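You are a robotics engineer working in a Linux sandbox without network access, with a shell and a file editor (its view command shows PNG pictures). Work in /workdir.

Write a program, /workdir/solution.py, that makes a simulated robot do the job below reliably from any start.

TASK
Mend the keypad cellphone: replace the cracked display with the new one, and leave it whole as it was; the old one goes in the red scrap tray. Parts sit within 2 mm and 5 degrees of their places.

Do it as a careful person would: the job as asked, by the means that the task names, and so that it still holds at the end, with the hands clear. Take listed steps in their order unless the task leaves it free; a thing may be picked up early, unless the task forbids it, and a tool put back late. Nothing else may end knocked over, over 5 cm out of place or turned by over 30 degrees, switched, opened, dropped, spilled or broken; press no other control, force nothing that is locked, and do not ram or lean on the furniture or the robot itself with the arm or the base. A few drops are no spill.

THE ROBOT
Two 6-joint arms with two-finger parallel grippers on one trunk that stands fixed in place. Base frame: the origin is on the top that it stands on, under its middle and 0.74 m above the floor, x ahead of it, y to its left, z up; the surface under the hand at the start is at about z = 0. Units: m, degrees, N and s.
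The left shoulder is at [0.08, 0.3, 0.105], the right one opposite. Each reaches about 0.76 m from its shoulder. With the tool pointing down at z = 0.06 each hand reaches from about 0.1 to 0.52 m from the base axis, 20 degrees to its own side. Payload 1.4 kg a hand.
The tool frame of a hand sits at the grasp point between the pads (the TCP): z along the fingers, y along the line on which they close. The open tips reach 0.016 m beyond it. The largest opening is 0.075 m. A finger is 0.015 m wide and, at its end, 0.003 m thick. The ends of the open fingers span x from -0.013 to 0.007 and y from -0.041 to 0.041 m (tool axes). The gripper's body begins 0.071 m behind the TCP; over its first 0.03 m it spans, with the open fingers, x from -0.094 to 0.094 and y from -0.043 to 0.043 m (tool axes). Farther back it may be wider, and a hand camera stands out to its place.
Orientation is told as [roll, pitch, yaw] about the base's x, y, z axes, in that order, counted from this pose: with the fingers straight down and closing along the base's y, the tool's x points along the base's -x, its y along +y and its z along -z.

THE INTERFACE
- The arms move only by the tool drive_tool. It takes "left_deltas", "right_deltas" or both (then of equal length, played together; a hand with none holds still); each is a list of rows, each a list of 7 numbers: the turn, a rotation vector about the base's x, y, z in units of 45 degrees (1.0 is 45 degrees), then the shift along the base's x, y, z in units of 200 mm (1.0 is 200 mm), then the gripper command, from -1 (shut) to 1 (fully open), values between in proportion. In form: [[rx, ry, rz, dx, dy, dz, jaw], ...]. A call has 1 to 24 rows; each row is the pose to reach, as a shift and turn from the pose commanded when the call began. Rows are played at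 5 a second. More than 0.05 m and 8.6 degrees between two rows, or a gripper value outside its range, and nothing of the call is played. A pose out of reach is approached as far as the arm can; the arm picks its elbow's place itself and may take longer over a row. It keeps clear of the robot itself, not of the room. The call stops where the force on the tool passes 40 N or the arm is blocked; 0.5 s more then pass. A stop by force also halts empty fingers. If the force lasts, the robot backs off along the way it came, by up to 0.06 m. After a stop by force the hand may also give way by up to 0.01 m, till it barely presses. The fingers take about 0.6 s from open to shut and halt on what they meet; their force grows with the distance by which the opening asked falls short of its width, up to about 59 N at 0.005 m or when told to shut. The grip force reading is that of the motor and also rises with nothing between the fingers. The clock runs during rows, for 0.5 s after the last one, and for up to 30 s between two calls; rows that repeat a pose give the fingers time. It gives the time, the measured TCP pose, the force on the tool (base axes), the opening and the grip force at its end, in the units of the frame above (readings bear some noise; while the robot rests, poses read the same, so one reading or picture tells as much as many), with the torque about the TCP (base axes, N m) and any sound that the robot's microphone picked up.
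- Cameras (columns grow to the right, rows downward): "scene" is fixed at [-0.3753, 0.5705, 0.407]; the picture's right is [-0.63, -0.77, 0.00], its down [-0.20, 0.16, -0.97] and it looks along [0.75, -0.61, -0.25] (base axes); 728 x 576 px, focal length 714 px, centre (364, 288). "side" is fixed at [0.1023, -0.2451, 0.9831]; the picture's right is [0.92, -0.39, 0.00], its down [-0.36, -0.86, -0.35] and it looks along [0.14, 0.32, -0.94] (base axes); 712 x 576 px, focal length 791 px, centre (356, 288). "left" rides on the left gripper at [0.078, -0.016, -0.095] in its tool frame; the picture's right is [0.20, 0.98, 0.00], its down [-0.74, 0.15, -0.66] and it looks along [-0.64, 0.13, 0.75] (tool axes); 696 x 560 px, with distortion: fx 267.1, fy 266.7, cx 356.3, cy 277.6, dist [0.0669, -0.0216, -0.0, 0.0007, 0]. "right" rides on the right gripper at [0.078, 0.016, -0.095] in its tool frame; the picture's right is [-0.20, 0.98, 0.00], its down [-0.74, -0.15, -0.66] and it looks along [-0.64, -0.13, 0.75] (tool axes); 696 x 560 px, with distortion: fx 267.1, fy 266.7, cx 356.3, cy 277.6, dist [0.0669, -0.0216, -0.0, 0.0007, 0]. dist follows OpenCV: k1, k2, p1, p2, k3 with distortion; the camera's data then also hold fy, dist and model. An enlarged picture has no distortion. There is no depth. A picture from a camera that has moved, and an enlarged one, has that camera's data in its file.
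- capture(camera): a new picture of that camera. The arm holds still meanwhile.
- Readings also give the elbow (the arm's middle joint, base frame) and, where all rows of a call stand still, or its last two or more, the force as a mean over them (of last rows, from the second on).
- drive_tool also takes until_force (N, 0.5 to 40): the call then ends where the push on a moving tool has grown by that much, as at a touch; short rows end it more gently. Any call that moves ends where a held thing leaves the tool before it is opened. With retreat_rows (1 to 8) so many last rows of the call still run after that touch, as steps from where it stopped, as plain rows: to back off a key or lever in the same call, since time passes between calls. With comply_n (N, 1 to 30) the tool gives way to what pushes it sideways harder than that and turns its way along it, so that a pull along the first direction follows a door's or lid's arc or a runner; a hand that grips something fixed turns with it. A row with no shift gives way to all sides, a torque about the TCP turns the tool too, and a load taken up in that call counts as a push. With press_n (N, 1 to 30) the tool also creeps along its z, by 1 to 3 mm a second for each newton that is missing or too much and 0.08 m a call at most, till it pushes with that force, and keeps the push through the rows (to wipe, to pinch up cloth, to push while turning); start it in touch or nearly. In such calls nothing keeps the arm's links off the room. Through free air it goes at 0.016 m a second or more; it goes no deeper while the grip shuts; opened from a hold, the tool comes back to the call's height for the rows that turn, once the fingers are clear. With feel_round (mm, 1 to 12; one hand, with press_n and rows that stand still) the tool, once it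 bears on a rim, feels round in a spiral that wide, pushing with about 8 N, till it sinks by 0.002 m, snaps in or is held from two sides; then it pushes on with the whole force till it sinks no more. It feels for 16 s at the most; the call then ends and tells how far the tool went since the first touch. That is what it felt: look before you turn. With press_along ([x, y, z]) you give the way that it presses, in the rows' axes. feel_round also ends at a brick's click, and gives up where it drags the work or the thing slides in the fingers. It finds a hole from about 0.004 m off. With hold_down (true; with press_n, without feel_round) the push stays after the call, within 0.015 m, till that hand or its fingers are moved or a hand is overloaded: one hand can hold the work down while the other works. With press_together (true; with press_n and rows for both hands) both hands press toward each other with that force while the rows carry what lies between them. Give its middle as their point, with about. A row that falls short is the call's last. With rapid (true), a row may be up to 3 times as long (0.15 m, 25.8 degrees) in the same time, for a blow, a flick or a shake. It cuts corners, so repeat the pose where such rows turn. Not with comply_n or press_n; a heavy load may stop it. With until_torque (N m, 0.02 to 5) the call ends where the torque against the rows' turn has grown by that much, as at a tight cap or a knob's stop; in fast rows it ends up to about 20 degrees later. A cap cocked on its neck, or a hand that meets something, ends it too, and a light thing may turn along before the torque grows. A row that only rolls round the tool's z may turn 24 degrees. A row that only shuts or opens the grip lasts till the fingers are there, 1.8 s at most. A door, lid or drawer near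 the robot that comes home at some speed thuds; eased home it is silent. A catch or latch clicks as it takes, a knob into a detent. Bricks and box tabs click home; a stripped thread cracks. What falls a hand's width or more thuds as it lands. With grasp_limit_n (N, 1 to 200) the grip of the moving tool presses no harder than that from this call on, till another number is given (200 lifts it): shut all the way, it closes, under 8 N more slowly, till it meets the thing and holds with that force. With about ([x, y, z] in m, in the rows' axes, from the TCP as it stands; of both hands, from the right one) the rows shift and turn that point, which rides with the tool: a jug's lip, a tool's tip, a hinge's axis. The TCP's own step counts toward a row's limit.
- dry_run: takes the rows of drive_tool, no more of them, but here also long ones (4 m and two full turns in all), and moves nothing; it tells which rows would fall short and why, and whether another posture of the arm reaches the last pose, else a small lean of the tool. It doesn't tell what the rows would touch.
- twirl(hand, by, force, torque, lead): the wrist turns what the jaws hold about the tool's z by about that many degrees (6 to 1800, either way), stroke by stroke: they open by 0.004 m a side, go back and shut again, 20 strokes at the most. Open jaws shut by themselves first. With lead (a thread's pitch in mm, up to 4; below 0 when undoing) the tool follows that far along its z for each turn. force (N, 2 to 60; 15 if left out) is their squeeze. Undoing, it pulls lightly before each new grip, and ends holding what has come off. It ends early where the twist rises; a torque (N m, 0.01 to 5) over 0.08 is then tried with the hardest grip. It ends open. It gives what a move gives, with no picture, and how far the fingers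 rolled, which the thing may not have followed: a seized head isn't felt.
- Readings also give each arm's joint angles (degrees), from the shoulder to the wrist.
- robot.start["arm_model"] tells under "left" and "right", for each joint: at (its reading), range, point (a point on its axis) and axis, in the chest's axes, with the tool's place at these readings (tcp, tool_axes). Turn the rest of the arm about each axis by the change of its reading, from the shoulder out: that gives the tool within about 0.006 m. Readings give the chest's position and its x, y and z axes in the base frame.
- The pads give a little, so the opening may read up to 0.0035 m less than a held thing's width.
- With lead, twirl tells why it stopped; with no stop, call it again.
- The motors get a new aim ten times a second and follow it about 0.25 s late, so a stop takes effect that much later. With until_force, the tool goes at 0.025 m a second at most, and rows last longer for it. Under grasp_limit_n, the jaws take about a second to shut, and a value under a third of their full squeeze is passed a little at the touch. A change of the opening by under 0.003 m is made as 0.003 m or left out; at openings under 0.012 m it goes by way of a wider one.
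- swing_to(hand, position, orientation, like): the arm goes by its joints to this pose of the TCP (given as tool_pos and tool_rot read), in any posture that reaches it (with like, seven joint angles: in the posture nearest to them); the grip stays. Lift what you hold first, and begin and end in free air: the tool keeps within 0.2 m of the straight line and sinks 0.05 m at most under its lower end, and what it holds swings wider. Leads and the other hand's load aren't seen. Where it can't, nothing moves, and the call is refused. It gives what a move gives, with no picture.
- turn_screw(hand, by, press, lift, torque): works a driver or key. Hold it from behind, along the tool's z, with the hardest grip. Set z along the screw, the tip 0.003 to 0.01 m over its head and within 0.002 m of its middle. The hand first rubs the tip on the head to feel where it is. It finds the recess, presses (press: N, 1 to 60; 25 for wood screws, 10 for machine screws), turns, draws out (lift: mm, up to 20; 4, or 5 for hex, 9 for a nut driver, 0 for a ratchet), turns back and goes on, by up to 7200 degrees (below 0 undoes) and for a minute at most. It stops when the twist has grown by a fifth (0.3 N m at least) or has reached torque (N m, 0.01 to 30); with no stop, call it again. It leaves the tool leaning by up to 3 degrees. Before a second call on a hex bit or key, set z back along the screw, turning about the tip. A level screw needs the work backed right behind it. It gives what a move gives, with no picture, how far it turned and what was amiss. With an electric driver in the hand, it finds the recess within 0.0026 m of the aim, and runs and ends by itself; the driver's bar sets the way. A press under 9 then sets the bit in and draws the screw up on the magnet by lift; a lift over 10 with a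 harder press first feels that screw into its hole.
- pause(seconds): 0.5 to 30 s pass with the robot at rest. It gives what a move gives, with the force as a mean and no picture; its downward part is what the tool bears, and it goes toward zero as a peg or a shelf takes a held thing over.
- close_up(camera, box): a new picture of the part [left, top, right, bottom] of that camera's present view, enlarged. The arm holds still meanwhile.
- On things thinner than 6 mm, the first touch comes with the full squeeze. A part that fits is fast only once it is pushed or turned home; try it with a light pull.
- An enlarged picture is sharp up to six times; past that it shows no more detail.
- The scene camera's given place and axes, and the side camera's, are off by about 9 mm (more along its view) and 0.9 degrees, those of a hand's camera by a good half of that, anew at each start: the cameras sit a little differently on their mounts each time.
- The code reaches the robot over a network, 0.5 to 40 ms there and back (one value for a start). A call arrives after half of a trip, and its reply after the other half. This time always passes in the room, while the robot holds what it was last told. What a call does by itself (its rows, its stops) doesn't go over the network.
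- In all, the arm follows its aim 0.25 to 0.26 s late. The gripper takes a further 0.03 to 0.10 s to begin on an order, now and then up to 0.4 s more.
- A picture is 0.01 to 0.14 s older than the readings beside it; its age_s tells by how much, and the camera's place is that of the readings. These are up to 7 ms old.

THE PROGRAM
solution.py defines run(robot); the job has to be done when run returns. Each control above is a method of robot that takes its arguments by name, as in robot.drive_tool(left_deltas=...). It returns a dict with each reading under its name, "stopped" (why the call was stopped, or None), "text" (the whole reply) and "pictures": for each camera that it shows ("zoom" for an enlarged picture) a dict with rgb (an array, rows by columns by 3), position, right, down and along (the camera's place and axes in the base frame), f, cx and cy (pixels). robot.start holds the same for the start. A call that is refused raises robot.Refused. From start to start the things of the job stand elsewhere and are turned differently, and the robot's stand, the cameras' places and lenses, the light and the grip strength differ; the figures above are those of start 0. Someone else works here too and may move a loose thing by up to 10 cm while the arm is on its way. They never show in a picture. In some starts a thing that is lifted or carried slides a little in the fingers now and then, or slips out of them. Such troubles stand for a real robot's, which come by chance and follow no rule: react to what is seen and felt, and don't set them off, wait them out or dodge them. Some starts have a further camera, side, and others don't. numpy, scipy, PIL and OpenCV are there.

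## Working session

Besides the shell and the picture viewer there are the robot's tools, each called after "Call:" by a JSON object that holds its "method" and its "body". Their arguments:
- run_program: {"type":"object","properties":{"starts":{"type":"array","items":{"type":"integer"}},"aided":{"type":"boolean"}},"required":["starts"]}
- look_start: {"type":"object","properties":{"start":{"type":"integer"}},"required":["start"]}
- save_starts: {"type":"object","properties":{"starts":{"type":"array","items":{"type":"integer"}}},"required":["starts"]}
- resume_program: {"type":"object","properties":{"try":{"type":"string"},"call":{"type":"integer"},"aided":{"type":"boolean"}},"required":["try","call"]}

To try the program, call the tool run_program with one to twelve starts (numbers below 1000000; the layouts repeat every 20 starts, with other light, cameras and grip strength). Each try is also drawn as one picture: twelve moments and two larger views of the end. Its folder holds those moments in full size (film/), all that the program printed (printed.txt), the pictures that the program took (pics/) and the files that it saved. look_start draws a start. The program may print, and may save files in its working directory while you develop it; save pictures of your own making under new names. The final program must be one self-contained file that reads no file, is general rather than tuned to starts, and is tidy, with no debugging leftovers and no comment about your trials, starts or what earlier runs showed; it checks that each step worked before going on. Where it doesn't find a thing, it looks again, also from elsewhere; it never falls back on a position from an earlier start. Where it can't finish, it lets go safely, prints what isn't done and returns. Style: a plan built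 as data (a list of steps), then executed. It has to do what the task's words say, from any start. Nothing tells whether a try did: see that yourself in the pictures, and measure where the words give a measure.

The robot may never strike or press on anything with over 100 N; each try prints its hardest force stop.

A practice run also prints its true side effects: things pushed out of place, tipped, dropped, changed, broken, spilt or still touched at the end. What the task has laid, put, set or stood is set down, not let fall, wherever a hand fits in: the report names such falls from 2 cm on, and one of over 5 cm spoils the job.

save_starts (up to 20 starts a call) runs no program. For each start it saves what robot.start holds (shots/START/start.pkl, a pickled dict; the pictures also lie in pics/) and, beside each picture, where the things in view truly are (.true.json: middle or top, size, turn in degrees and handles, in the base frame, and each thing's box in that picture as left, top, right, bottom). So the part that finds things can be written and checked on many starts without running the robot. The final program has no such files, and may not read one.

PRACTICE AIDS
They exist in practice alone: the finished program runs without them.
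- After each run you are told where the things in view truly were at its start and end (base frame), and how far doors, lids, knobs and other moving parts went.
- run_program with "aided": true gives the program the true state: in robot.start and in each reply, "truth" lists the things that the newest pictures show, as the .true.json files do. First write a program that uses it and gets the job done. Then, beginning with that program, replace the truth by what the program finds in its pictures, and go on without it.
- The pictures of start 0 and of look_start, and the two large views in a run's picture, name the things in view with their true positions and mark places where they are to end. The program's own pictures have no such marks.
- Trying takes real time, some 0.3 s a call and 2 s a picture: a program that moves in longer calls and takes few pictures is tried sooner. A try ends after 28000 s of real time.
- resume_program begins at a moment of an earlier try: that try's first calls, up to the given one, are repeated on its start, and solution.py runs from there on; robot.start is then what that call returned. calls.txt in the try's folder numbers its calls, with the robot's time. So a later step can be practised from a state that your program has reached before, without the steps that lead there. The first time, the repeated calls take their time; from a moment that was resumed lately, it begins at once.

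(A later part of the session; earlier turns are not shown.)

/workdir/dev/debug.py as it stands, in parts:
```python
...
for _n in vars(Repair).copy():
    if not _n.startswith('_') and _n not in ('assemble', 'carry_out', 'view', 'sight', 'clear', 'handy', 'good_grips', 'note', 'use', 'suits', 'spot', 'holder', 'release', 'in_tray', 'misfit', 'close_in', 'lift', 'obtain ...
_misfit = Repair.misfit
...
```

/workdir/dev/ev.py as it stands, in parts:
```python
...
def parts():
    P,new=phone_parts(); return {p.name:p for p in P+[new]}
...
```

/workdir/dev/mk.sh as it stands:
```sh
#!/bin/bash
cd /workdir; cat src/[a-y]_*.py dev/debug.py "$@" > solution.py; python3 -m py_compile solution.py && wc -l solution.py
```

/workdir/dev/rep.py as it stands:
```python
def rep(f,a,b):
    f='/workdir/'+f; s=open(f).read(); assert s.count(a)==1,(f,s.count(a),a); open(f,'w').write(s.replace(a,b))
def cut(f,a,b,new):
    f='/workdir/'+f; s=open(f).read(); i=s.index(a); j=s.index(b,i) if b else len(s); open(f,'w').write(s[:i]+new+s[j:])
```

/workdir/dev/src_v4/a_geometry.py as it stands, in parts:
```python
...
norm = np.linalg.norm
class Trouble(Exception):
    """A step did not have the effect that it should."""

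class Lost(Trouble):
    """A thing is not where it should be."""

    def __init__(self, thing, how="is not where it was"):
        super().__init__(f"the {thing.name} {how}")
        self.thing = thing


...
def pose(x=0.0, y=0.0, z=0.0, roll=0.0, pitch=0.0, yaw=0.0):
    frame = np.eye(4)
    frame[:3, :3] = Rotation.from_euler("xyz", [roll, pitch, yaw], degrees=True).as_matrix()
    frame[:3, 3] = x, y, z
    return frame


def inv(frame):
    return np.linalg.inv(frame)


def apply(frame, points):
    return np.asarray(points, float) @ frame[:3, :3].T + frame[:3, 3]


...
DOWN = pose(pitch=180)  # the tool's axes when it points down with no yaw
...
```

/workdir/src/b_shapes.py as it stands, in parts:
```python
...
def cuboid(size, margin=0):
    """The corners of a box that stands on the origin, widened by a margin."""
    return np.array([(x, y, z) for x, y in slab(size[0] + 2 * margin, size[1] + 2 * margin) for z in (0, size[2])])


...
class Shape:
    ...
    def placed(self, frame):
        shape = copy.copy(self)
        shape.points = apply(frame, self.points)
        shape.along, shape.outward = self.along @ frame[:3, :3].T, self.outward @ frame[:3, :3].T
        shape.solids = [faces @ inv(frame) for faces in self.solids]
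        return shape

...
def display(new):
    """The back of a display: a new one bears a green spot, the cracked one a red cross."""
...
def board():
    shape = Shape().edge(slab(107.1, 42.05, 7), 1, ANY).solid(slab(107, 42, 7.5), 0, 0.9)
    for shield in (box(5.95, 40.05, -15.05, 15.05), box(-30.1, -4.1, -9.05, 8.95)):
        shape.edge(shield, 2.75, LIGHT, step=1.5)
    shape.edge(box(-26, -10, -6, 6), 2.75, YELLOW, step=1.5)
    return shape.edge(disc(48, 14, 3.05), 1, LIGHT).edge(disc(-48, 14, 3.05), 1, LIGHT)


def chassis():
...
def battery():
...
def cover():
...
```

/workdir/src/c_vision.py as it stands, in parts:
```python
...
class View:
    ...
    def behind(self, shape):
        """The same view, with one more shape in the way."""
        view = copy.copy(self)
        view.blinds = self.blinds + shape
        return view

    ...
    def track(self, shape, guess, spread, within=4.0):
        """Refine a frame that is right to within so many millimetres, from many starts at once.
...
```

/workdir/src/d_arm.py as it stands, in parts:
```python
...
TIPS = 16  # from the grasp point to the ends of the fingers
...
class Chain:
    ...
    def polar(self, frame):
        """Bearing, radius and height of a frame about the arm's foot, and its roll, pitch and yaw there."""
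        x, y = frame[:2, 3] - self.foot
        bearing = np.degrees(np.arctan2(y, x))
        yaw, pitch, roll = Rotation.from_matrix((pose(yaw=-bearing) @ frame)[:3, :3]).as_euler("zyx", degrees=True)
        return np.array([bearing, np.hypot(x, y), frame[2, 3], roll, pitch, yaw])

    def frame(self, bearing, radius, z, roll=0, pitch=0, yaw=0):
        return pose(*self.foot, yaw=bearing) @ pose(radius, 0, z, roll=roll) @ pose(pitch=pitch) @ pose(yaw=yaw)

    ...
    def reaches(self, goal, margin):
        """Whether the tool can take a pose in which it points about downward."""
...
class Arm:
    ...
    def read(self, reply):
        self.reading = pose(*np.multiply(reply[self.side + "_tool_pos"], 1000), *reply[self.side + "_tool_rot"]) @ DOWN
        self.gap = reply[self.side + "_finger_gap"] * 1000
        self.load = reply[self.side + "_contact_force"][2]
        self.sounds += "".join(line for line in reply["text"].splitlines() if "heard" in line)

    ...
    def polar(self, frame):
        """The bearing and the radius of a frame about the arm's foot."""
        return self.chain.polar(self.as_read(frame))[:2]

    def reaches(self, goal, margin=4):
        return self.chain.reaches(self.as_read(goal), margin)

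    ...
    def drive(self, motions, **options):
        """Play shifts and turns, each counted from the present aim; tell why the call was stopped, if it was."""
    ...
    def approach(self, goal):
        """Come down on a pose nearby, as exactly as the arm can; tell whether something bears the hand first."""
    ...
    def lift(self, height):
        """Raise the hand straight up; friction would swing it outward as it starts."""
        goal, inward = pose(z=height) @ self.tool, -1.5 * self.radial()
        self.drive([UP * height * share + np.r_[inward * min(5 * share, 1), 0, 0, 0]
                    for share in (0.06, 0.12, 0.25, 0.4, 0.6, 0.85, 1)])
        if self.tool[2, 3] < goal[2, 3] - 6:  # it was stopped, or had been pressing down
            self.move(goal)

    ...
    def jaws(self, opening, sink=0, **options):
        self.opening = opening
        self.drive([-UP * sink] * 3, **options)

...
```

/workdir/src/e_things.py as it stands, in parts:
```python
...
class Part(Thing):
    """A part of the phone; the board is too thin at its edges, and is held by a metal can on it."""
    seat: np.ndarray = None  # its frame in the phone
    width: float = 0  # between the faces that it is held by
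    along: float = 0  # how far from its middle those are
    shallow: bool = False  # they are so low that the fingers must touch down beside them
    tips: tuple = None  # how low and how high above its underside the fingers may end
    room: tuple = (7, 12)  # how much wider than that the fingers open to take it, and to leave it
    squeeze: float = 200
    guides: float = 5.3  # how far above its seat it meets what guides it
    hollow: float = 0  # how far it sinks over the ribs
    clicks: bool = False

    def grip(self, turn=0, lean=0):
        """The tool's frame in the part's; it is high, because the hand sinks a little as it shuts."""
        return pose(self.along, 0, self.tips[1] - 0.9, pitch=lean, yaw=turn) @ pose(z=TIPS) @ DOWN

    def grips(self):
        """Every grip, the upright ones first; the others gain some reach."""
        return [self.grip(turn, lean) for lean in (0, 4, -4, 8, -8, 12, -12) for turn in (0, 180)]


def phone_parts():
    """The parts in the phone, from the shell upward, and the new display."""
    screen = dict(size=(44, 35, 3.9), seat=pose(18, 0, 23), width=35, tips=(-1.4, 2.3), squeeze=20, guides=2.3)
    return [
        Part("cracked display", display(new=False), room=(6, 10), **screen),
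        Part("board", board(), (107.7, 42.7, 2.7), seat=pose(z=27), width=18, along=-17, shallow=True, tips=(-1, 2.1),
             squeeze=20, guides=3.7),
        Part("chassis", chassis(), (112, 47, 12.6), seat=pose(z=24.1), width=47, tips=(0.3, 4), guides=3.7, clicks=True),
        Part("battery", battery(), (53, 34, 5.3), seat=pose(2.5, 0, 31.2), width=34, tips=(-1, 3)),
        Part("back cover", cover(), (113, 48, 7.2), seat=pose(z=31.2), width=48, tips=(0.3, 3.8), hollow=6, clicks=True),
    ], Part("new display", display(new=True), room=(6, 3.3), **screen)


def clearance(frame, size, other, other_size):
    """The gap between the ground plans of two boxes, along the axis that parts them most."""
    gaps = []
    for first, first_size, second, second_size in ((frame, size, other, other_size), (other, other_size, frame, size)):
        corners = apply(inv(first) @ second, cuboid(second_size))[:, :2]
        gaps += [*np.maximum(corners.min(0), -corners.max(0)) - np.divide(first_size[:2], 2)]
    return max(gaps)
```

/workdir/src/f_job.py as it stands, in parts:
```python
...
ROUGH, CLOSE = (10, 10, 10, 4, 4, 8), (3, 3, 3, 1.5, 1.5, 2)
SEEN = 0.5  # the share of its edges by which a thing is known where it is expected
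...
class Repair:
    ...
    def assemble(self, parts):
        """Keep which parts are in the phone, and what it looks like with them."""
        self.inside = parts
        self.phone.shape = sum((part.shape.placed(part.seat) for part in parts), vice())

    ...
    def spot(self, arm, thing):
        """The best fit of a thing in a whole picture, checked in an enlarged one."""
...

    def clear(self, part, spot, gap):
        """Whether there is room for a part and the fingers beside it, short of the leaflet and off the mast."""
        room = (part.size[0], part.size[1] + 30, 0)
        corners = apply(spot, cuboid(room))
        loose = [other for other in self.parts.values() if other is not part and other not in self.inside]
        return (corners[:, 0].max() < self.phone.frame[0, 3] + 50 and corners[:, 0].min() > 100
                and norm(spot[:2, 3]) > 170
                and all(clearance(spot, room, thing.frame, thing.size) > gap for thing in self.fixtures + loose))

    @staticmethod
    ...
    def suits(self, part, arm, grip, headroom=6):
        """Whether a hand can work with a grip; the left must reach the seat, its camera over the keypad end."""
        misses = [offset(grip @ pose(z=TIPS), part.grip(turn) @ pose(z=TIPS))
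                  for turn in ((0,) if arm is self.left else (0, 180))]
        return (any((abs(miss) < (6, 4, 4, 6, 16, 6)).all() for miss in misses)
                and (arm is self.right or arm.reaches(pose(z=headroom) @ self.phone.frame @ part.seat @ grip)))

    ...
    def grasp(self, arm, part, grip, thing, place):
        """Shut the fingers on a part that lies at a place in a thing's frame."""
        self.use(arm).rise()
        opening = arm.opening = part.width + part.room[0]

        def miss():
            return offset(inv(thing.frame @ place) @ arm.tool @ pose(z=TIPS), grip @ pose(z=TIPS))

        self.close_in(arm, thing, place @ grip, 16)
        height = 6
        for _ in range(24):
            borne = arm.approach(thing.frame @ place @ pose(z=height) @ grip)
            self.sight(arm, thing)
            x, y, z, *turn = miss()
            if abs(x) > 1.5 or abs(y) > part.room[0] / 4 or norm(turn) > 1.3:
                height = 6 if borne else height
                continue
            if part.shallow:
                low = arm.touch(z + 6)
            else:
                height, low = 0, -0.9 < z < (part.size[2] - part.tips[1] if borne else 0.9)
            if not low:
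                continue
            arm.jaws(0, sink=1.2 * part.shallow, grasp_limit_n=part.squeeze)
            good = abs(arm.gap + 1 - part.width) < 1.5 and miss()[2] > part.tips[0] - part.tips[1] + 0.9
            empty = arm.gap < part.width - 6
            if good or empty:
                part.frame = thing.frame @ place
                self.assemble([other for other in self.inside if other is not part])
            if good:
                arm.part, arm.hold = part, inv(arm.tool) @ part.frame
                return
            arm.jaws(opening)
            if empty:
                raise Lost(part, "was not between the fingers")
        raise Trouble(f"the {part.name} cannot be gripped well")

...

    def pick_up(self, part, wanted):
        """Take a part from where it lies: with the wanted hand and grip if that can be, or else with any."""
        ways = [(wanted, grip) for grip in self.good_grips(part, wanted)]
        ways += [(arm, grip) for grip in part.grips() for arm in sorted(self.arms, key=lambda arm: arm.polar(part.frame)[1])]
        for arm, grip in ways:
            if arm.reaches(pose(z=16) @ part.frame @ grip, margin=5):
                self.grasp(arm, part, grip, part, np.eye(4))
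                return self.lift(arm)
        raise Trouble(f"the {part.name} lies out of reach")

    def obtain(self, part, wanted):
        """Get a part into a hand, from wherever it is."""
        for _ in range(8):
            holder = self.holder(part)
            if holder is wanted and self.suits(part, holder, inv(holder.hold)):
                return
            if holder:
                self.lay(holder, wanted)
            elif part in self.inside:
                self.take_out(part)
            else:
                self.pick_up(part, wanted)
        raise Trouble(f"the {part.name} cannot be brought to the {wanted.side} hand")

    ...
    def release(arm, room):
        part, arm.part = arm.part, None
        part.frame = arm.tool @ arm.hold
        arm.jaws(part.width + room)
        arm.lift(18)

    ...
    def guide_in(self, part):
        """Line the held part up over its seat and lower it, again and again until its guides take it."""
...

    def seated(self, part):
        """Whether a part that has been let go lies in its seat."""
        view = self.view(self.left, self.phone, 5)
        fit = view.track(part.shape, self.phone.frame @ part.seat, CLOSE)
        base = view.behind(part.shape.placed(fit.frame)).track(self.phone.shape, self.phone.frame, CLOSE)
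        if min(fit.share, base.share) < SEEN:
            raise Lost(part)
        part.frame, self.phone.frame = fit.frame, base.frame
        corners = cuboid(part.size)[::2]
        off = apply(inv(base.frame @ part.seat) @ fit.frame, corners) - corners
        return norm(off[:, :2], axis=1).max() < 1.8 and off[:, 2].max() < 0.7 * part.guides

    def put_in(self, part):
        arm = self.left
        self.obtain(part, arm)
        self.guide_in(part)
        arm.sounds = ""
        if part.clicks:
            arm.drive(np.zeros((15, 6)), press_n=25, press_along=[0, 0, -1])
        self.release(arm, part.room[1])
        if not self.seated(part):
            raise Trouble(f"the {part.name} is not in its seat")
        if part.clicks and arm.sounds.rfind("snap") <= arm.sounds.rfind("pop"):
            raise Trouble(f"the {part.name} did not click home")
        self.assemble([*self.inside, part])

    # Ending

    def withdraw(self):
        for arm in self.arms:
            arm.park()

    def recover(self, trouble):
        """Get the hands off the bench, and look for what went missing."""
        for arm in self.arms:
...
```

```bash
cd /workdir && rm -rf dev/src_v5 && cp -r src dev/src_v5 && python3 - <<'E'
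exec(open('dev/rep.py').read())
rep('src/a_geometry.py','''class Lost(Trouble):''','''class Blocked(Trouble):
    """The fingers do not get a good hold of a part."""


class Lost(Trouble):''')
rep('src/e_things.py','''    along: float = 0  # how far from its middle those are
''','''    holds: tuple = ((0, 0),)  # how far along it, and how turned, they are; the first is the usual hold
''')
rep('src/e_things.py','''    def grip(self, turn=0, lean=0):
        """The tool's frame in the part's; it is high, because the hand sinks a little as it shuts."""
        return pose(self.along, 0, self.tips[1] - 0.9, pitch=lean, yaw=turn) @ pose(z=TIPS) @ DOWN

    def grips(self):
        """Every grip, the upright ones first; the others gain some reach."""
        return [self.grip(turn, lean) for lean in (0, 4, -4, 8, -8, 12, -12) for turn in (0, 180)]
''','''    def grip(self, turn=0, lean=0, hold=0):
        """The tool's frame in the part's; it is high, because the hand sinks a little as it shuts."""
        along, across = self.holds[hold]
        return pose(along, 0, self.tips[1] - 0.9, pitch=lean, yaw=across + turn) @ pose(z=TIPS) @ DOWN

    def grips(self, hold=0):
        """Every grip at a hold, the upright ones first; the others gain some reach."""
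        return [self.grip(turn, lean, hold) for lean in (0, 4, -4, 8, -8, 12, -12) for turn in (0, 180)]

    def span(self, grip):
        """How much of it lies between the fingers."""
        return self.size[0] if abs(grip[0, 1]) > 0.7 else self.width
''')
cut('src/e_things.py','''    screen = dict(''','''def clearance''','''    either_way, lengthwise = ((0, 0), (0, 90)), ((0, 0), (28, 0), (-28, 0))
    screen = dict(size=(44, 35, 3.9), seat=pose(18, 0, 23), width=35, holds=either_way, tips=(-1.4, 2.3),
                  squeeze=20, guides=2.3)
    return [
        Part("cracked display", display(new=False), room=(6, 10), **screen),
        Part("board", board(), (107.7, 42.7, 2.7), seat=pose(z=27), width=18, holds=((-17, 0),), tips=(-1, 2.1),
             shallow=True, squeeze=20, guides=3.7),
        Part("chassis", chassis(), (112, 47, 12.6), seat=pose(z=24.1), width=47, holds=lengthwise, tips=(0.3, 4),
             guides=3.7, clicks=True),
        Part("battery", battery(), (53, 34, 5.3), seat=pose(2.5, 0, 31.2), width=34, holds=either_way, tips=(-1, 3)),
        Part("back cover", cover(), (113, 48, 7.2), seat=pose(z=31.2), width=48, holds=lengthwise, tips=(0.3, 3.8),
             hollow=6, clicks=True),
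    ], Part("new display", display(new=True), room=(6, 3.3), **screen)


''')
rep('src/e_things.py','''    holds: tuple = ((0, 0),)  # how far along it, and how turned, they are; the first is the usual hold
''','''    holds: tuple = None  # how far along it the fingers may go, and how turned; the first is the usual hold
''')
rep('src/f_job.py','''    def clear(self, part, spot, gap):
        """Whether there is room for a part and the fingers beside it, short of the leaflet and off the mast."""
        room = (part.size[0], part.size[1] + 30, 0)
        corners = apply(spot, cuboid(room))
        loose = [other for other in self.parts.values() if other is not part and other not in self.inside]
        return (corners[:, 0].max() < self.phone.frame[0, 3] + 50 and corners[:, 0].min() > 100
                and norm(spot[:2, 3]) > 170
                and all(clearance(spot, room, thing.frame, thing.size) > gap for thing in self.fixtures + loose))
''','''    def others(self, part):
        """What else stands on the bench."""
        return [thing for thing in (*self.fixtures, *self.parts.values()) if thing not in (part, *self.inside)]

    def clear(self, part, spot, gap):
        """Whether there is room for a part and the fingers beside it, short of the leaflet and off the mast."""
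        room = (part.size[0], part.size[1] + 30, 0)
        corners = apply(spot, cuboid(room))
        return (corners[:, 0].max() < self.phone.frame[0, 3] + 50 and corners[:, 0].min() > 100
                and norm(spot[:2, 3]) > 170
                and all(clearance(spot, room, thing.frame, thing.size) > gap for thing in self.others(part)))

    def leeway(self, part, grip):
        """How far the open fingers would stay from the things that a part lies beside; more than a little is all one."""
        fingers = (14, part.span(grip) + 16, 0)
        beside = [thing for thing in self.others(part) if clearance(part.frame, (0, 0, 0), thing.frame, thing.size) > 0]
        return min(8, *(clearance(part.frame @ grip, fingers, thing.frame, thing.size) for thing in beside)) // 4
''')
rep('src/f_job.py','''        opening = arm.opening = part.width + part.room[0]
''','''        opening = arm.opening = part.span(grip) + part.room[0]
''')
rep('src/f_job.py','''        height = 6
        for _ in range(24):
            borne = arm.approach(thing.frame @ place @ pose(z=height) @ grip)
''','''        height, bumps = 6, 0
        for _ in range(24):
            borne = arm.approach(thing.frame @ place @ pose(z=height) @ grip)
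            bumps += borne
            if bumps > 4:
                break
''')
rep('src/f_job.py','''abs(arm.gap + 1 - part.width) < 1.5''','''abs(arm.gap + 1 - part.span(grip)) < 1.5''')
rep('src/f_job.py','''        raise Trouble(f"the {part.name} cannot be gripped well")''','''        raise Blocked(f"the {part.name} cannot be gripped well")''')
cut('src/f_job.py','''    def pick_up(''','''    def obtain(''','''    def pick_up(self, part, wanted):
        """Take a part from where it lies: where the fingers have room, and with the wanted hand if that can be."""
        for hold in sorted(range(len(part.holds)), key=lambda hold: -self.leeway(part, part.grip(hold=hold))):
            nearest = sorted(self.arms, key=lambda arm: arm.polar(part.frame)[1])
            ways = [(wanted, grip) for grip in part.grips(hold) if self.suits(part, wanted, grip, headroom=20)]
            ways += [(arm, grip) for grip in part.grips(hold) for arm in nearest]
            for arm, grip in ways:
                if arm.reaches(pose(z=16) @ part.frame @ grip, margin=5):
                    with contextlib.suppress(Blocked):
                        self.grasp(arm, part, grip, part, np.eye(4))
                        return self.lift(arm)
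                    break
        raise Trouble(f"the {part.name} cannot be taken from where it lies")

''')
rep('src/f_job.py','''        arm.jaws(part.width + room)''','''        arm.jaws(part.span(inv(arm.hold)) + room)''')
cut('src/f_job.py','''    def seated(''','''    # Ending''','''    def seated(self, part):
        """Whether a part that has been let go lies in its seat; if it has catches, they must have clicked."""
        view = self.view(self.left, self.phone, 5)
        fit = view.track(part.shape, self.phone.frame @ part.seat, CLOSE)
        if fit.share < SEEN:
            raise Lost(part)
        part.frame = fit.frame
        if part.clicks:
            return self.left.sounds.rfind("snap") > self.left.sounds.rfind("pop")
        base = view.behind(part.shape.placed(fit.frame)).track(self.phone.shape, self.phone.frame, CLOSE)
        corners = cuboid(part.size)[::2]
        off = apply(inv(base.frame @ part.seat) @ fit.frame, corners) - corners
        return base.share > SEEN and norm(off[:, :2], axis=1).max() < 1.8 and off[:, 2].max() < 0.7 * part.guides

    def put_in(self, part):
        arm = self.left
        self.obtain(part, arm)
        arm.sounds = ""
        self.guide_in(part)
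        if part.clicks:
            arm.drive(np.zeros((15, 6)), press_n=25, press_along=[0, 0, -1])
        self.release(arm, part.room[1])
        if not self.seated(part):
            raise Trouble(f"the {part.name} is not in its seat")
        self.assemble([*self.inside, part])

''')
rep('dev/debug.py',"'obtain', 'set_down')","'obtain', 'set_down', 'others', 'leeway')")
open('dev/x_resume.py','w').write("RESUME=('/workdir/runs/027_start80/state152.pkl', 6)\n")
E
grep -n "along" src/f_job.py src/d_arm.py | grep part; dev/mk.sh dev/x_resume.py
```

```text
1342 solution.py
```

Call:
{"method": "resume_program", "body": {"try": "027_start80", "call": 152, "aided": true}}

```text
start 80: the program ran to its end; ended at 714 s after 303 calls; force stops 0; side effects: none; picture: runs/028_start80/film.png
truly, at the start (base frame, m): new display middle [0.192, 0.005, 0.014], turned -107.0 degrees; grey chassis middle [0.305, 0.11, 0.031], turned -90.0 degrees; red back cover middle [0.305, 0.11, 0.035], turned -90.0 degrees; scrap top [0.365, -0.12, 0.004], turned -90.0 degrees; ribbed parts rest middle [0.3, 0.335, 0.006], turned -90.0 degrees; leaflet middle [0.567, 0.212, 0.133], turned -77.0 degrees; red scrap tray middle [0.365, -0.12, 0.013], turned -90.0 degrees; spare part rest middle [0.192, 0.005, 0.006], turned -107.0 degrees
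truly, at the end (base frame, m): new display middle [0.305, 0.092, 0.025], turned -90.0 degrees; long green board middle [0.306, 0.111, 0.029], turned -90.0 degrees; white battery middle [0.305, 0.107, 0.034], turned -90.0 degrees; grey chassis middle [0.305, 0.11, 0.031], turned -90.0 degrees; red back cover middle [0.305, 0.11, 0.035], turned -90.0 degrees; cracked display middle [0.362, -0.119, 0.006], turned 90.0 degrees; scrap top [0.363, -0.12, 0.004], turned -90.0 degrees; ribbed parts rest middle [0.3, 0.335, 0.006], turned -90.0 degrees; red scrap tray middle [0.363, -0.12, 0.013], turned -90.0 degrees; leaflet middle [0.567, 0.212, 0.133], turned -77.0 degrees; spare part rest middle [0.192, 0.005, 0.006], turned -107.0 degrees
254 put_in board !! the board slipped from the fingers
311 put_in board !! the left hand is far from its goal
The new display is in, the phone is whole again, and the cracked display lies in the scrap tray.
calls 455 t 714.3 cpu 31
```

```bash
cd /workdir && grep -v '^ *[0-9]*    [lr] ' runs/028_start80/log.txt | grep -v truth | sed -n '1,175p' | cut -c1-190
```

```text
 152 == discard cracked display t=0
 152 -- pick_up cracked display right t=0
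 152 -- grasp right cracked display cracked display t=0
 155   search q155 cracked display 0.99/162 moved [-2.72 -0.36 -0.65 -0.36 0.08 2.18] at [279.81 -17.32 0.57 -0.32 -0.01 -11.99] 0.4s
 158   search q158 cracked display 1.00/162 moved [0.40 0.28 0.03 0.10 -0.23 0.00] at [280.27 -17.13 0.60 -0.23 -0.25 -11.98] 0.3s
 160   track q160 cracked display 1.00/162 moved [0.06 0.17 0.10 -0.08 -0.03 -0.08] at [280.36 -16.98 0.69 -0.31 -0.27 -12.06] 0.0s
 162   track q162 cracked display 0.99/162 moved [0.50 -0.22 -0.03 0.07 -0.11 -0.03] at [280.81 -17.30 0.67 -0.24 -0.38 -12.09] 0.0s
 164   track q164 cracked display 0.98/162 moved [-0.84 0.11 0.08 -0.16 0.35 0.29] at [280.01 -17.02 0.74 -0.40 -0.03 -11.79] 0.0s
 167   search q167 cracked display 0.99/138 moved [1.24 -0.53 0.04 -0.15 0.10 -0.58] at [280.82 -16.96 12.08 -0.45 0.06 -12.27] 0.1s
 167 HOLD cracked display [-0.15 -0.13 -0.79 -0.44 -0.56 90.05] tilt [-1.58 -1.03 0.00] shift [-7.71 -5.64 0.20]
 167 -- lay right right t=257.7
 167 -- free_spot right right t=257.7
 176   search q176 cracked display 0.94/162 moved [-0.27 -0.29 -0.89 -0.74 -0.29 0.08] at [260.83 -299.71 -0.00 -0.46 -0.61 -89.49] 0.3s
 176 -- pick_up cracked display right t=274.6
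 176 -- grasp right cracked display cracked display t=274.6
 179   search q179 cracked display 1.00/162 moved [-2.48 -0.82 -0.92 0.65 0.34 -0.16] at [259.97 -297.25 -0.94 0.19 -0.28 -89.65] 0.3s
 182   search q182 cracked display 0.99/160 moved [-0.92 0.44 0.09 -0.39 -0.10 0.06] at [260.41 -296.33 -0.85 -0.20 -0.37 -89.58] 0.3s
 184   track q184 cracked display 0.98/162 moved [0.88 -0.15 0.15 -0.09 -0.19 0.04] at [260.27 -297.21 -0.70 -0.28 -0.56 -89.54] 0.0s
 186   track q186 cracked display 0.99/162 moved [-0.61 0.10 -0.36 -0.02 0.04 0.07] at [260.36 -296.61 -1.06 -0.30 -0.53 -89.47] 0.0s
 188   track q188 cracked display 0.98/162 moved [0.05 -0.42 0.02 0.03 0.05 -0.02] at [259.94 -296.66 -1.04 -0.27 -0.48 -89.49] 0.0s
 190   track q190 cracked display 0.99/162 moved [0.17 -0.00 0.13 -0.07 0.02 -0.05] at [259.94 -296.83 -0.91 -0.34 -0.46 -89.54] 0.0s
 193   search q193 cracked display 0.99/143 moved [0.31 0.77 0.01 0.02 0.02 -0.34] at [260.50 -297.57 13.30 -0.01 -0.54 -89.99] 0.1s
 193 HOLD cracked display [-0.57 0.09 -0.60 0.10 -0.40 0.28] tilt [-1.58 -1.03 0.00] shift [-7.71 -5.64 0.20]
 193 -- lay_on right scrap tray t=298.6
 197   search q197 cracked display 0.99/143 moved [-0.04 0.03 0.25 -0.03 -0.10 -0.02] at [358.39 -121.97 50.25 -0.59 -0.19 92.62] 0.1s
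 197   search q197 scrap tray 1.00/125 moved [-5.04 -0.67 -1.78 -0.82 0.53 -1.00] at [358.87 -125.17 -1.78 -0.82 0.52 92.49] 0.2s
 200   search q200 cracked display 1.00/143 moved [-0.08 0.03 0.05 0.04 0.11 0.09] at [357.39 -123.52 35.40 0.06 -0.20 92.79] 0.1s
 200   search q200 scrap tray 0.93/120 moved [-0.51 -0.97 0.01 -0.63 -0.12 -0.07] at [358.86 -125.05 0.01 -0.63 -0.12 92.43] 0.2s
 207   search q207 cracked display 1.00/162 moved [-0.20 2.59 -0.37 1.50 -0.12 -0.00] at [355.61 -126.30 5.13 1.59 -0.11 92.58] 0.2s
 207 == put_in new display t=322.2
 207 -- pick_up new display left t=322.2
 207 -- grasp left new display new display t=322.2
 211   search q211 new display 1.00/167 moved [3.37 -0.54 2.26 0.44 -0.17 -0.09] at [187.34 -6.60 14.35 0.48 -0.12 -106.61] 0.3s
 214   search q214 new display 1.00/138 moved [-0.25 0.39 0.21 -0.12 0.05 0.24] at [187.78 -6.47 14.56 0.36 -0.07 -106.38] 0.3s
 216   track q216 new display 1.00/138 moved [0.42 -0.25 -0.49 -0.15 -0.23 -0.03] at [187.42 -6.81 14.07 0.21 -0.30 -106.40] 0.0s
 218   track q218 new display 1.00/138 moved [0.25 -0.04 0.15 0.04 0.06 -0.01] at [187.31 -7.03 14.22 0.24 -0.24 -106.42] 0.0s
 220   track q220 new display 1.00/138 moved [-0.07 -0.25 -0.09 -0.07 -0.07 0.00] at [187.09 -6.90 14.13 0.17 -0.31 -106.42] 0.0s
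 223   search q223 new display 1.00/120 moved [0.68 -0.04 0.22 0.08 0.10 0.17] at [186.34 -7.37 28.15 0.15 -0.01 -106.35] 0.1s
 223 HOLD new display [-0.69 0.01 -1.09 0.11 -0.28 0.08] tilt [0.29 2.35 0.00] shift [0.00 0.00 -2.84]
 223 -- guide_in new display t=348.3
 226   search q226 new display 0.97/120 moved [0.11 0.05 -0.02 -0.60 -0.08 -0.17] at [303.64 84.19 51.53 -0.64 -0.10 -89.22] 0.1s
 226   search q226 phone 0.99/484 moved [-0.70 0.16 1.17 -0.10 0.11 0.00] at [303.93 102.71 1.17 -0.10 0.11 -89.50] 0.7s
 229   search q229 new display 0.99/120 moved [-0.31 -0.10 0.39 0.16 0.31 -0.04] at [304.46 85.69 38.99 -0.41 0.18 -89.87] 0.1s
 229   search q229 phone 0.98/488 moved [0.04 0.25 -0.76 0.08 0.01 0.03] at [304.30 102.55 -0.76 0.08 0.01 -89.47] 0.5s
 231   search q231 new display 1.00/120 moved [0.12 0.04 -0.12 0.38 -0.21 0.19] at [304.52 84.52 25.93 0.40 -0.23 -89.47] 0.1s
 231   track q231 phone 0.94/490 moved [0.35 -0.10 -0.39 0.12 -0.14 -0.04] at [304.12 102.18 -0.39 0.12 -0.14 -89.50] 0.1s
 231 MISS new display [-0.27 0.30 3.28 0.28 -0.09 0.03] hold [-0.62 -0.00 -1.33 0.16 -0.30 0.11]
 234   search q234 new display 1.00/121 moved [0.01 0.06 -0.02 0.03 0.14 0.06] at [304.12 84.48 23.36 0.21 0.16 -89.42] 0.1s
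 234   track q234 phone 0.93/488 moved [0.10 -0.32 0.32 0.04 0.04 -0.00] at [303.72 102.19 0.32 0.04 0.04 -89.51] 0.1s
 234 MISS new display [-0.31 0.27 0.05 0.17 0.12 0.09] hold [-0.66 -0.05 -1.32 0.13 -0.45 0.05]
 236 -- seated new display t=368.0
 237   track q237 new display 1.00/138 moved [-0.85 0.11 0.74 0.06 0.41 0.10] at [303.95 85.01 23.74 0.06 0.41 -89.40] 0.0s
 237   track q237 phone 0.95/511 moved [-0.50 -0.18 0.77 -0.06 -0.06 -0.00] at [303.51 102.65 0.77 -0.06 -0.06 -89.51] 0.1s
 237 SEATED new display True [-0.85 0.11 0.74 0.06 0.41 0.10]
 237 == put_in board t=368.0
 237 -- pick_up board left t=368.0
 237 -- grasp left board board t=368.0
 240   search q240 board 1.00/316 moved [-1.19 -0.73 -0.97 -0.83 0.57 0.19] at [299.12 338.26 11.79 -0.78 0.60 -89.76] 0.5s
 243   search q243 board 1.00/269 moved [0.60 0.30 -0.55 -0.00 0.01 -0.22] at [299.42 337.66 11.23 -0.78 0.61 -89.98] 0.4s
 245   track q245 board 1.00/259 moved [-0.06 0.49 0.04 0.04 -0.09 0.11] at [299.92 337.72 11.27 -0.74 0.51 -89.87] 0.0s
 247   track q247 board 1.00/263 moved [-0.34 -0.21 -0.17 -0.12 0.03 0.13] at [299.70 338.06 11.10 -0.86 0.54 -89.74] 0.0s
 252   search q252 board 1.00/183 moved [0.83 0.49 -0.39 0.27 -0.05 -0.19] at [299.51 337.53 23.90 -0.30 0.49 -89.83] 0.1s
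 252 HOLD board [-1.01 0.06 -0.22 -0.23 0.24 -0.10] tilt [0.18 2.44 0.00] shift [0.00 0.00 -3.17]
 252 -- guide_in board t=391.1
 254 !! Lost('the board slipped from the fingers')
 254 == recover  t=395.4
 255 -- find_again board t=396.9
 255 -- find board   t=396.9
 257   search q257 board 0.94/352 moved [-50.86 1.46 11.74 -2.25 14.02 -24.28] at [310.95 289.03 11.74 -2.25 14.02 -98.01] 0.5s
 257   search q257 board 0.94/352 moved [-50.86 1.46 -2.25 -2.26 14.03 -24.28] at [310.95 289.03 11.75 -2.26 14.03 -98.01] 0.6s
 257   search q257 board 0.94/352 moved [-50.86 1.46 -16.23 -2.25 14.05 -24.28] at [310.95 289.03 11.77 -2.25 14.05 -98.01] 0.6s
 258   search q258 board 0.99/352 moved [-0.06 0.21 0.23 -0.26 0.11 0.03] at [311.17 289.00 11.96 -2.51 14.14 -97.99] 0.4s
 258 == put_in board t=398.7
 258 -- pick_up board left t=398.7
 258 -- grasp left board board t=398.7
 260   search q260 board 1.00/276 moved [-1.01 0.92 0.30 0.05 -0.41 -0.04] at [312.22 289.78 12.46 -2.46 13.72 -98.01] 0.4s
 263   search q263 board 1.00/272 moved [1.90 0.89 0.01 0.04 -0.07 -0.24] at [312.84 287.84 11.99 -2.49 13.65 -98.26] 0.4s
 265   track q265 board 1.00/257 moved [-0.92 -0.26 -0.55 -0.11 -0.15 0.31] at [312.70 288.89 11.68 -2.52 13.52 -97.93] 0.0s
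 267   track q267 board 1.00/260 moved [-0.03 0.03 -0.08 0.02 0.00 -0.10] at [312.74 288.93 11.61 -2.53 13.51 -98.03] 0.0s
 273   track q273 board 1.00/255 moved [0.27 0.42 0.24 -0.07 0.02 -0.26] at [313.12 288.57 11.76 -2.66 13.52 -98.30] 0.0s
 279   track q279 board 1.00/262 moved [-0.52 -0.54 -0.32 0.06 0.12 -0.06] at [312.65 289.22 11.60 -2.61 13.63 -98.37] 0.0s
 285   track q285 board 1.00/263 moved [-0.29 0.12 0.08 0.04 -0.02 -0.58] at [312.81 289.46 11.74 -2.72 13.59 -98.96] 0.0s
 291   track q291 board 0.99/248 moved [-0.51 0.55 0.36 -0.09 0.11 0.67] at [313.43 289.78 12.18 -2.65 13.73 -98.29] 0.0s
 297   track q297 board 1.00/262 moved [0.10 -0.26 -0.14 0.04 -0.04 -0.69] at [313.16 289.76 12.03 -2.78 13.66 -98.99] 0.0s
 303   track q303 board 1.00/262 moved [-0.34 0.17 -0.12 -0.05 0.04 0.09] at [313.37 290.09 11.98 -2.81 13.70 -98.91] 0.0s
 309   track q309 board 0.58/258 moved [-0.41 0.77 -3.58 1.41 -4.17 1.20] at [314.16 291.23 8.57 -1.07 9.59 -97.49] 0.0s
 311   track q311 board 0.75/253 moved [0.23 -0.21 1.66 0.94 -5.98 -1.40] at [313.92 290.76 10.17 -0.35 3.58 -98.77] 0.0s
 311 !! Trouble('the left hand is far from its goal')
 311 == recover  t=498.8
 312 == put_in board t=500.4
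 312 -- pick_up board left t=500.4
 312 -- grasp left board board t=500.4
 314   search q314 board 1.00/312 moved [-1.55 -1.05 1.56 -0.32 -2.34 -0.56] at [313.11 292.35 11.83 -0.70 1.24 -99.32] 0.5s
 317   search q317 board 1.00/263 moved [1.10 0.85 -0.63 -0.20 0.12 -0.22] at [313.77 291.14 11.17 -0.90 1.36 -99.54] 0.5s
 319   track q319 board 1.00/254 moved [-0.89 -0.09 0.09 -0.01 -0.06 0.30] at [313.84 292.03 11.28 -0.91 1.30 -99.24] 0.0s
 324   search q324 board 1.00/179 moved [-0.00 -0.00 -0.46 0.12 -0.99 0.42] at [313.08 291.28 23.78 -0.48 0.12 -98.90] 0.2s
 324 HOLD board [-0.60 0.07 -0.18 -0.25 1.29 -0.45] tilt [0.18 2.44 0.00] shift [0.00 0.00 -3.17]
 324 -- guide_in board t=517.4
 327   search q327 board 0.97/183 moved [-0.07 -0.05 -1.01 0.03 2.27 -0.25] at [305.02 100.78 49.80 0.50 1.95 -90.59] 0.1s
 327   search q327 phone 0.93/390 moved [-0.56 -0.64 -0.23 -0.53 0.27 -0.22] at [303.05 102.72 -0.23 -0.53 0.27 -89.73] 0.7s
 330   search q330 board 0.90/183 moved [0.14 0.00 -0.16 0.04 -0.01 -0.01] at [302.90 102.52 41.43 -0.11 2.50 -90.02] 0.1s
 330   search q330 phone 0.86/322 moved [-0.06 0.47 -0.59 0.27 -0.28 0.11] at [304.15 102.46 -0.59 0.27 -0.28 -89.62] 0.5s
 332   search q332 board 0.84/183 moved [-0.31 -0.04 0.39 0.19 0.22 0.12] at [303.01 103.32 33.61 0.03 0.12 -88.73] 0.1s
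 332   track q332 phone 0.80/300 moved [-0.32 0.77 0.25 0.00 0.05 0.04] at [304.62 103.08 0.25 0.00 0.05 -89.58] 0.0s
 332 MISS board [-0.29 -1.61 6.36 0.02 0.07 0.84] hold [-1.12 0.20 -0.17 -0.51 -1.19 -0.32]
 334   search q334 board 0.98/183 moved [0.17 0.08 -0.24 0.16 -0.07 -0.05] at [304.03 101.99 31.16 0.27 0.17 -89.68] 0.2s
 334   track q334 phone 0.85/337 moved [0.33 -0.20 -0.02 0.03 -0.06 -0.00] at [304.43 102.70 -0.02 0.03 -0.06 -89.58] 0.1s
 334 MISS board [0.74 -0.38 4.18 0.24 0.23 -0.11] hold [-1.26 0.15 0.09 -0.67 -1.11 -0.27]
 336   search q336 board 0.93/183 moved [0.04 -0.06 -0.04 -0.35 -0.13 -0.09] at [303.61 103.61 31.41 -0.51 -0.10 -89.57] 0.2s
 336   track q336 phone 0.84/335 moved [-0.36 0.54 0.25 -0.07 -0.01 0.03] at [304.94 103.11 0.25 -0.07 -0.01 -89.54] 0.0s
 336 MISS board [-0.50 -1.37 4.15 -0.44 -0.08 -0.03] hold [-1.26 0.07 0.17 -0.32 -0.98 -0.18]
 338   search q338 board 0.99/183 moved [-0.03 -0.00 0.08 -0.01 0.05 -0.01] at [305.71 103.17 32.81 0.14 0.06 -89.58] 0.2s
 338   track q338 phone 0.84/332 moved [-0.11 -0.09 -0.28 0.12 0.07 0.06] at [304.91 103.23 -0.28 0.12 0.07 -89.48] 0.0s
 338 MISS board [0.03 0.86 6.08 0.03 -0.01 -0.10] hold [-1.25 0.07 0.07 -0.31 -1.04 -0.17]
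 340   search q340 board 0.99/183 moved [-0.06 -0.02 0.01 -0.02 0.02 0.02] at [304.77 103.58 31.72 -0.20 -0.08 -89.66] 0.2s
 340   track q340 phone 0.84/337 moved [0.01 0.01 -0.04 0.02 -0.07 -0.06] at [304.83 103.16 -0.04 0.02 -0.07 -89.54] 0.1s
 340 MISS board [-0.38 -0.05 4.76 -0.22 -0.02 -0.12] hold [-1.20 0.08 0.06 -0.28 -1.06 -0.19]
 343   search q343 board 0.98/184 moved [0.03 -0.02 0.01 0.36 0.28 -0.07] at [304.77 103.66 27.37 0.25 0.26 -89.72] 0.2s
 343   track q343 phone 0.83/336 moved [0.08 -0.07 0.30 0.08 0.08 -0.01] at [304.74 103.14 0.30 0.08 0.08 -89.55] 0.1s
 343 MISS board [-0.56 0.08 0.06 0.17 0.18 -0.17] hold [-1.32 0.19 -0.04 -0.65 -1.34 -0.12]
 345 -- seated board t=549.2
 346   track q346 board 0.95/280 moved [-0.84 -0.12 0.77 -0.17 0.10 -0.09] at [304.56 103.92 27.77 -0.17 0.10 -89.64] 0.0s
 346   track q346 phone 0.84/343 moved [-0.15 -0.70 0.60 -0.15 -0.05 -0.01] at [303.97 103.22 0.60 -0.15 -0.05 -89.57] 0.1s
 346 SEATED board True [-0.84 -0.12 0.77 -0.17 0.10 -0.09]
 346 == put_in chassis t=549.2
 346 -- pick_up chassis left t=549.2
 346 -- grasp left chassis chassis t=549.2
 349   search q349 chassis 0.86/355 moved [-0.86 0.79 -0.78 -0.11 -0.28 -0.06] at [258.79 472.25 -0.82 0.73 0.96 0.83] 0.5s
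 352   search q352 chassis 0.88/355 moved [1.11 0.08 -0.43 0.43 0.31 0.03] at [259.89 472.35 -1.27 1.16 1.27 0.87] 0.5s
 354   track q354 chassis 0.95/346 moved [0.40 -0.54 -0.28 -0.08 -0.09 -0.04] at [260.29 471.83 -1.57 1.08 1.18 0.82] 0.0s
 356   track q356 chassis 0.94/354 moved [-0.16 0.05 -0.02 -0.06 0.03 -0.05] at [260.13 471.87 -1.59 1.02 1.21 0.77] 0.0s
 358   track q358 chassis 0.94/345 moved [0.18 -0.45 -0.15 0.01 -0.00 -0.04] at [260.31 471.43 -1.75 1.03 1.20 0.73] 0.0s
 361   search q361 chassis 0.96/313 moved [-0.12 0.07 0.28 0.12 -0.00 -0.02] at [260.67 471.63 10.84 1.26 1.00 0.71] 0.3s
 361 HOLD chassis [-0.90 0.10 0.03 -0.20 0.03 0.29] tilt [0.19 2.34 0.00] shift [0.00 0.00 -2.82]
 361 -- guide_in chassis t=570.9
 364   search q364 chassis 0.89/313 moved [-0.00 0.05 0.03 -0.06 -0.02 0.02] at [305.47 103.50 48.69 -0.34 -0.01 -89.14] 0.2s
 364   search q364 phone 0.91/258 moved [0.74 -1.67 -0.06 -0.42 0.41 -0.32] at [303.02 102.32 -0.06 -0.42 0.41 -89.87] 0.6s
 367   search q367 chassis 0.94/313 moved [0.02 -0.05 -0.05 0.03 0.02 -0.07] at [302.24 102.18 38.90 -0.20 -0.01 -89.93] 0.2s
 367   search q367 phone 0.89/268 moved [-0.06 0.54 -0.10 0.34 -0.28 0.15] at [304.05 101.90 -0.10 0.34 -0.28 -89.72] 0.6s
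 369   search q369 chassis 0.93/313 moved [-0.00 0.02 0.03 -0.05 -0.00 0.02] at [303.68 102.67 29.54 0.11 0.26 -90.01] 0.2s
 369   track q369 phone 0.86/263 moved [-0.52 0.55 0.13 0.08 -0.17 0.23] at [304.25 102.70 0.13 0.08 -0.17 -89.49] 0.0s
 369 MISS chassis [0.11 -0.53 5.32 0.03 0.43 -0.52] hold [-0.91 0.05 0.01 -0.13 0.04 0.32]
 371   search q371 chassis 0.94/313 moved [0.00 0.00 0.01 0.07 0.02 0.02] at [304.47 102.93 29.53 0.10 0.15 -89.78] 0.2s
 371   track q371 phone 0.87/261 moved [0.14 0.13 0.29 0.04 -0.05 -0.02] at [304.31 102.71 0.29 0.04 -0.05 -89.51] 0.0s
 371 MISS chassis [-0.19 0.18 5.14 0.06 0.20 -0.27] hold [-0.92 0.07 0.00 -0.19 0.01 0.30]
 374   search q374 chassis 0.94/314 moved [0.02 -0.01 -0.03 -0.08 -0.05 -0.01] at [304.07 102.73 25.21 0.08 0.15 -89.89] 0.3s
 374   track q374 phone 0.86/230 moved [0.28 -0.16 -0.12 0.07 0.06 -0.11] at [304.12 102.47 -0.12 0.07 0.06 -89.62] 0.1s
 374 MISS chassis [-0.28 -0.02 1.23 0.01 0.10 -0.28] hold [-0.93 0.06 0.04 -0.12 0.07 0.31]
 378 -- seated chassis t=602.4
 379   track q379 chassis 0.94/355 moved [-0.46 0.01 0.49 -0.27 0.02 -0.19] at [304.07 102.89 24.59 -0.27 0.02 -89.81] 0.0s
 379 SEATED chassis True [-0.46 0.01 0.49 -0.27 0.02 -0.19]
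 379 == put_in battery t=602.4
 379 -- pick_up battery left t=602.4
 379 -- grasp left battery battery t=602.4
 382   search q382 battery 0.96/102 moved [-0.99 0.19 -1.46 -0.43 -0.68 0.10] at [198.09 202.84 0.31 -0.62 -0.10 -89.32] 0.3s
 385   search q385 battery 1.00/102 moved [0.39 0.67 0.37 0.20 0.65 0.10] at [198.77 202.46 0.67 -0.42 0.55 -89.23] 0.3s
 387   track q387 battery 0.98/102 moved [0.12 -0.12 -0.54 -0.01 -0.00 -0.02] at [198.65 202.34 0.13 -0.43 0.55 -89.25] 0.0s
 389   track q389 battery 0.94/102 moved [1.31 0.16 -0.97 0.06 -0.95 0.12] at [198.82 201.05 -0.85 -0.36 -0.40 -89.12] 0.0s
 391   track q391 battery 1.00/102 moved [-0.00 0.10 -0.23 -0.05 0.05 -0.03] at [198.92 201.05 -1.08 -0.41 -0.36 -89.15] 0.0s
 394   search q394 battery 0.96/83 moved [-0.32 0.05 1.18 0.25 0.62 0.37] at [198.66 201.82 15.29 0.13 0.06 -88.88] 0.1s
 394 HOLD battery [0.00 0.18 -1.32 -0.42 -0.50 -0.28] tilt [0.15 2.45 0.00] shift [0.00 0.00 -2.93]
 394 -- guide_in battery t=621.4
 397   search q397 battery 0.90/83 moved [0.40 0.16 -0.48 0.09 -0.55 0.20] at [304.67 97.47 50.32 0.41 -0.98 -89.76] 0.1s
 397   search q397 phone 0.89/527 moved [0.51 -1.13 0.33 -0.39 0.08 -0.22] at [302.94 101.90 0.33 -0.39 0.08 -89.83] 1.1s
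 400   search q400 battery 0.96/96 moved [-0.30 -0.03 0.41 0.08 0.41 0.06] at [302.29 100.62 46.60 -0.02 0.26 -89.63] 0.1s
 400   search q400 phone 0.87/502 moved [-0.28 0.48 -0.56 0.10 0.04 0.10] at [303.88 102.09 -0.56 0.10 0.04 -89.74] 0.8s
 402   search q402 battery 0.94/83 moved [0.10 0.00 -0.12 -0.02 -0.06 -0.08] at [303.67 99.48 38.84 -0.13 0.06 -89.61] 0.1s
 402   track q402 phone 0.86/504 moved [-1.00 0.57 0.01 0.03 -0.01 0.29] at [304.33 103.05 0.01 0.03 -0.01 -89.46] 0.1s
 402 MISS battery [1.08 -0.68 7.63 -0.16 0.07 -0.15] hold [-0.14 0.09 -1.13 -0.58 -0.31 -0.47]
 404   search q404 battery 0.93/83 moved [0.00 -0.05 0.02 -0.07 0.02 -0.10] at [302.88 100.85 36.75 -0.33 -0.01 -89.50] 0.1s
 404   track q404 phone 0.87/488 moved [0.29 -0.00 0.37 0.13 -0.08 -0.05] at [304.31 102.77 0.37 0.13 -0.08 -89.51] 0.1s
 404 MISS battery [-0.54 -1.36 5.18 -0.46 0.07 0.00] hold [-0.15 0.12 -1.15 -0.51 -0.32 -0.37]
 406   search q406 battery 0.92/83 moved [-0.07 -0.00 0.07 -0.05 0.10 -0.02] at [304.56 99.67 38.95 -0.11 0.26 -89.72] 0.1s
 406   track q406 phone 0.87/515 moved [0.39 -0.27 -0.20 -0.08 0.02 -0.07] at [303.92 102.45 -0.20 -0.08 0.02 -89.58] 0.1s
 406 MISS battery [0.28 0.56 7.95 -0.03 0.24 -0.14] hold [-0.10 0.11 -1.21 -0.46 -0.42 -0.35]
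```

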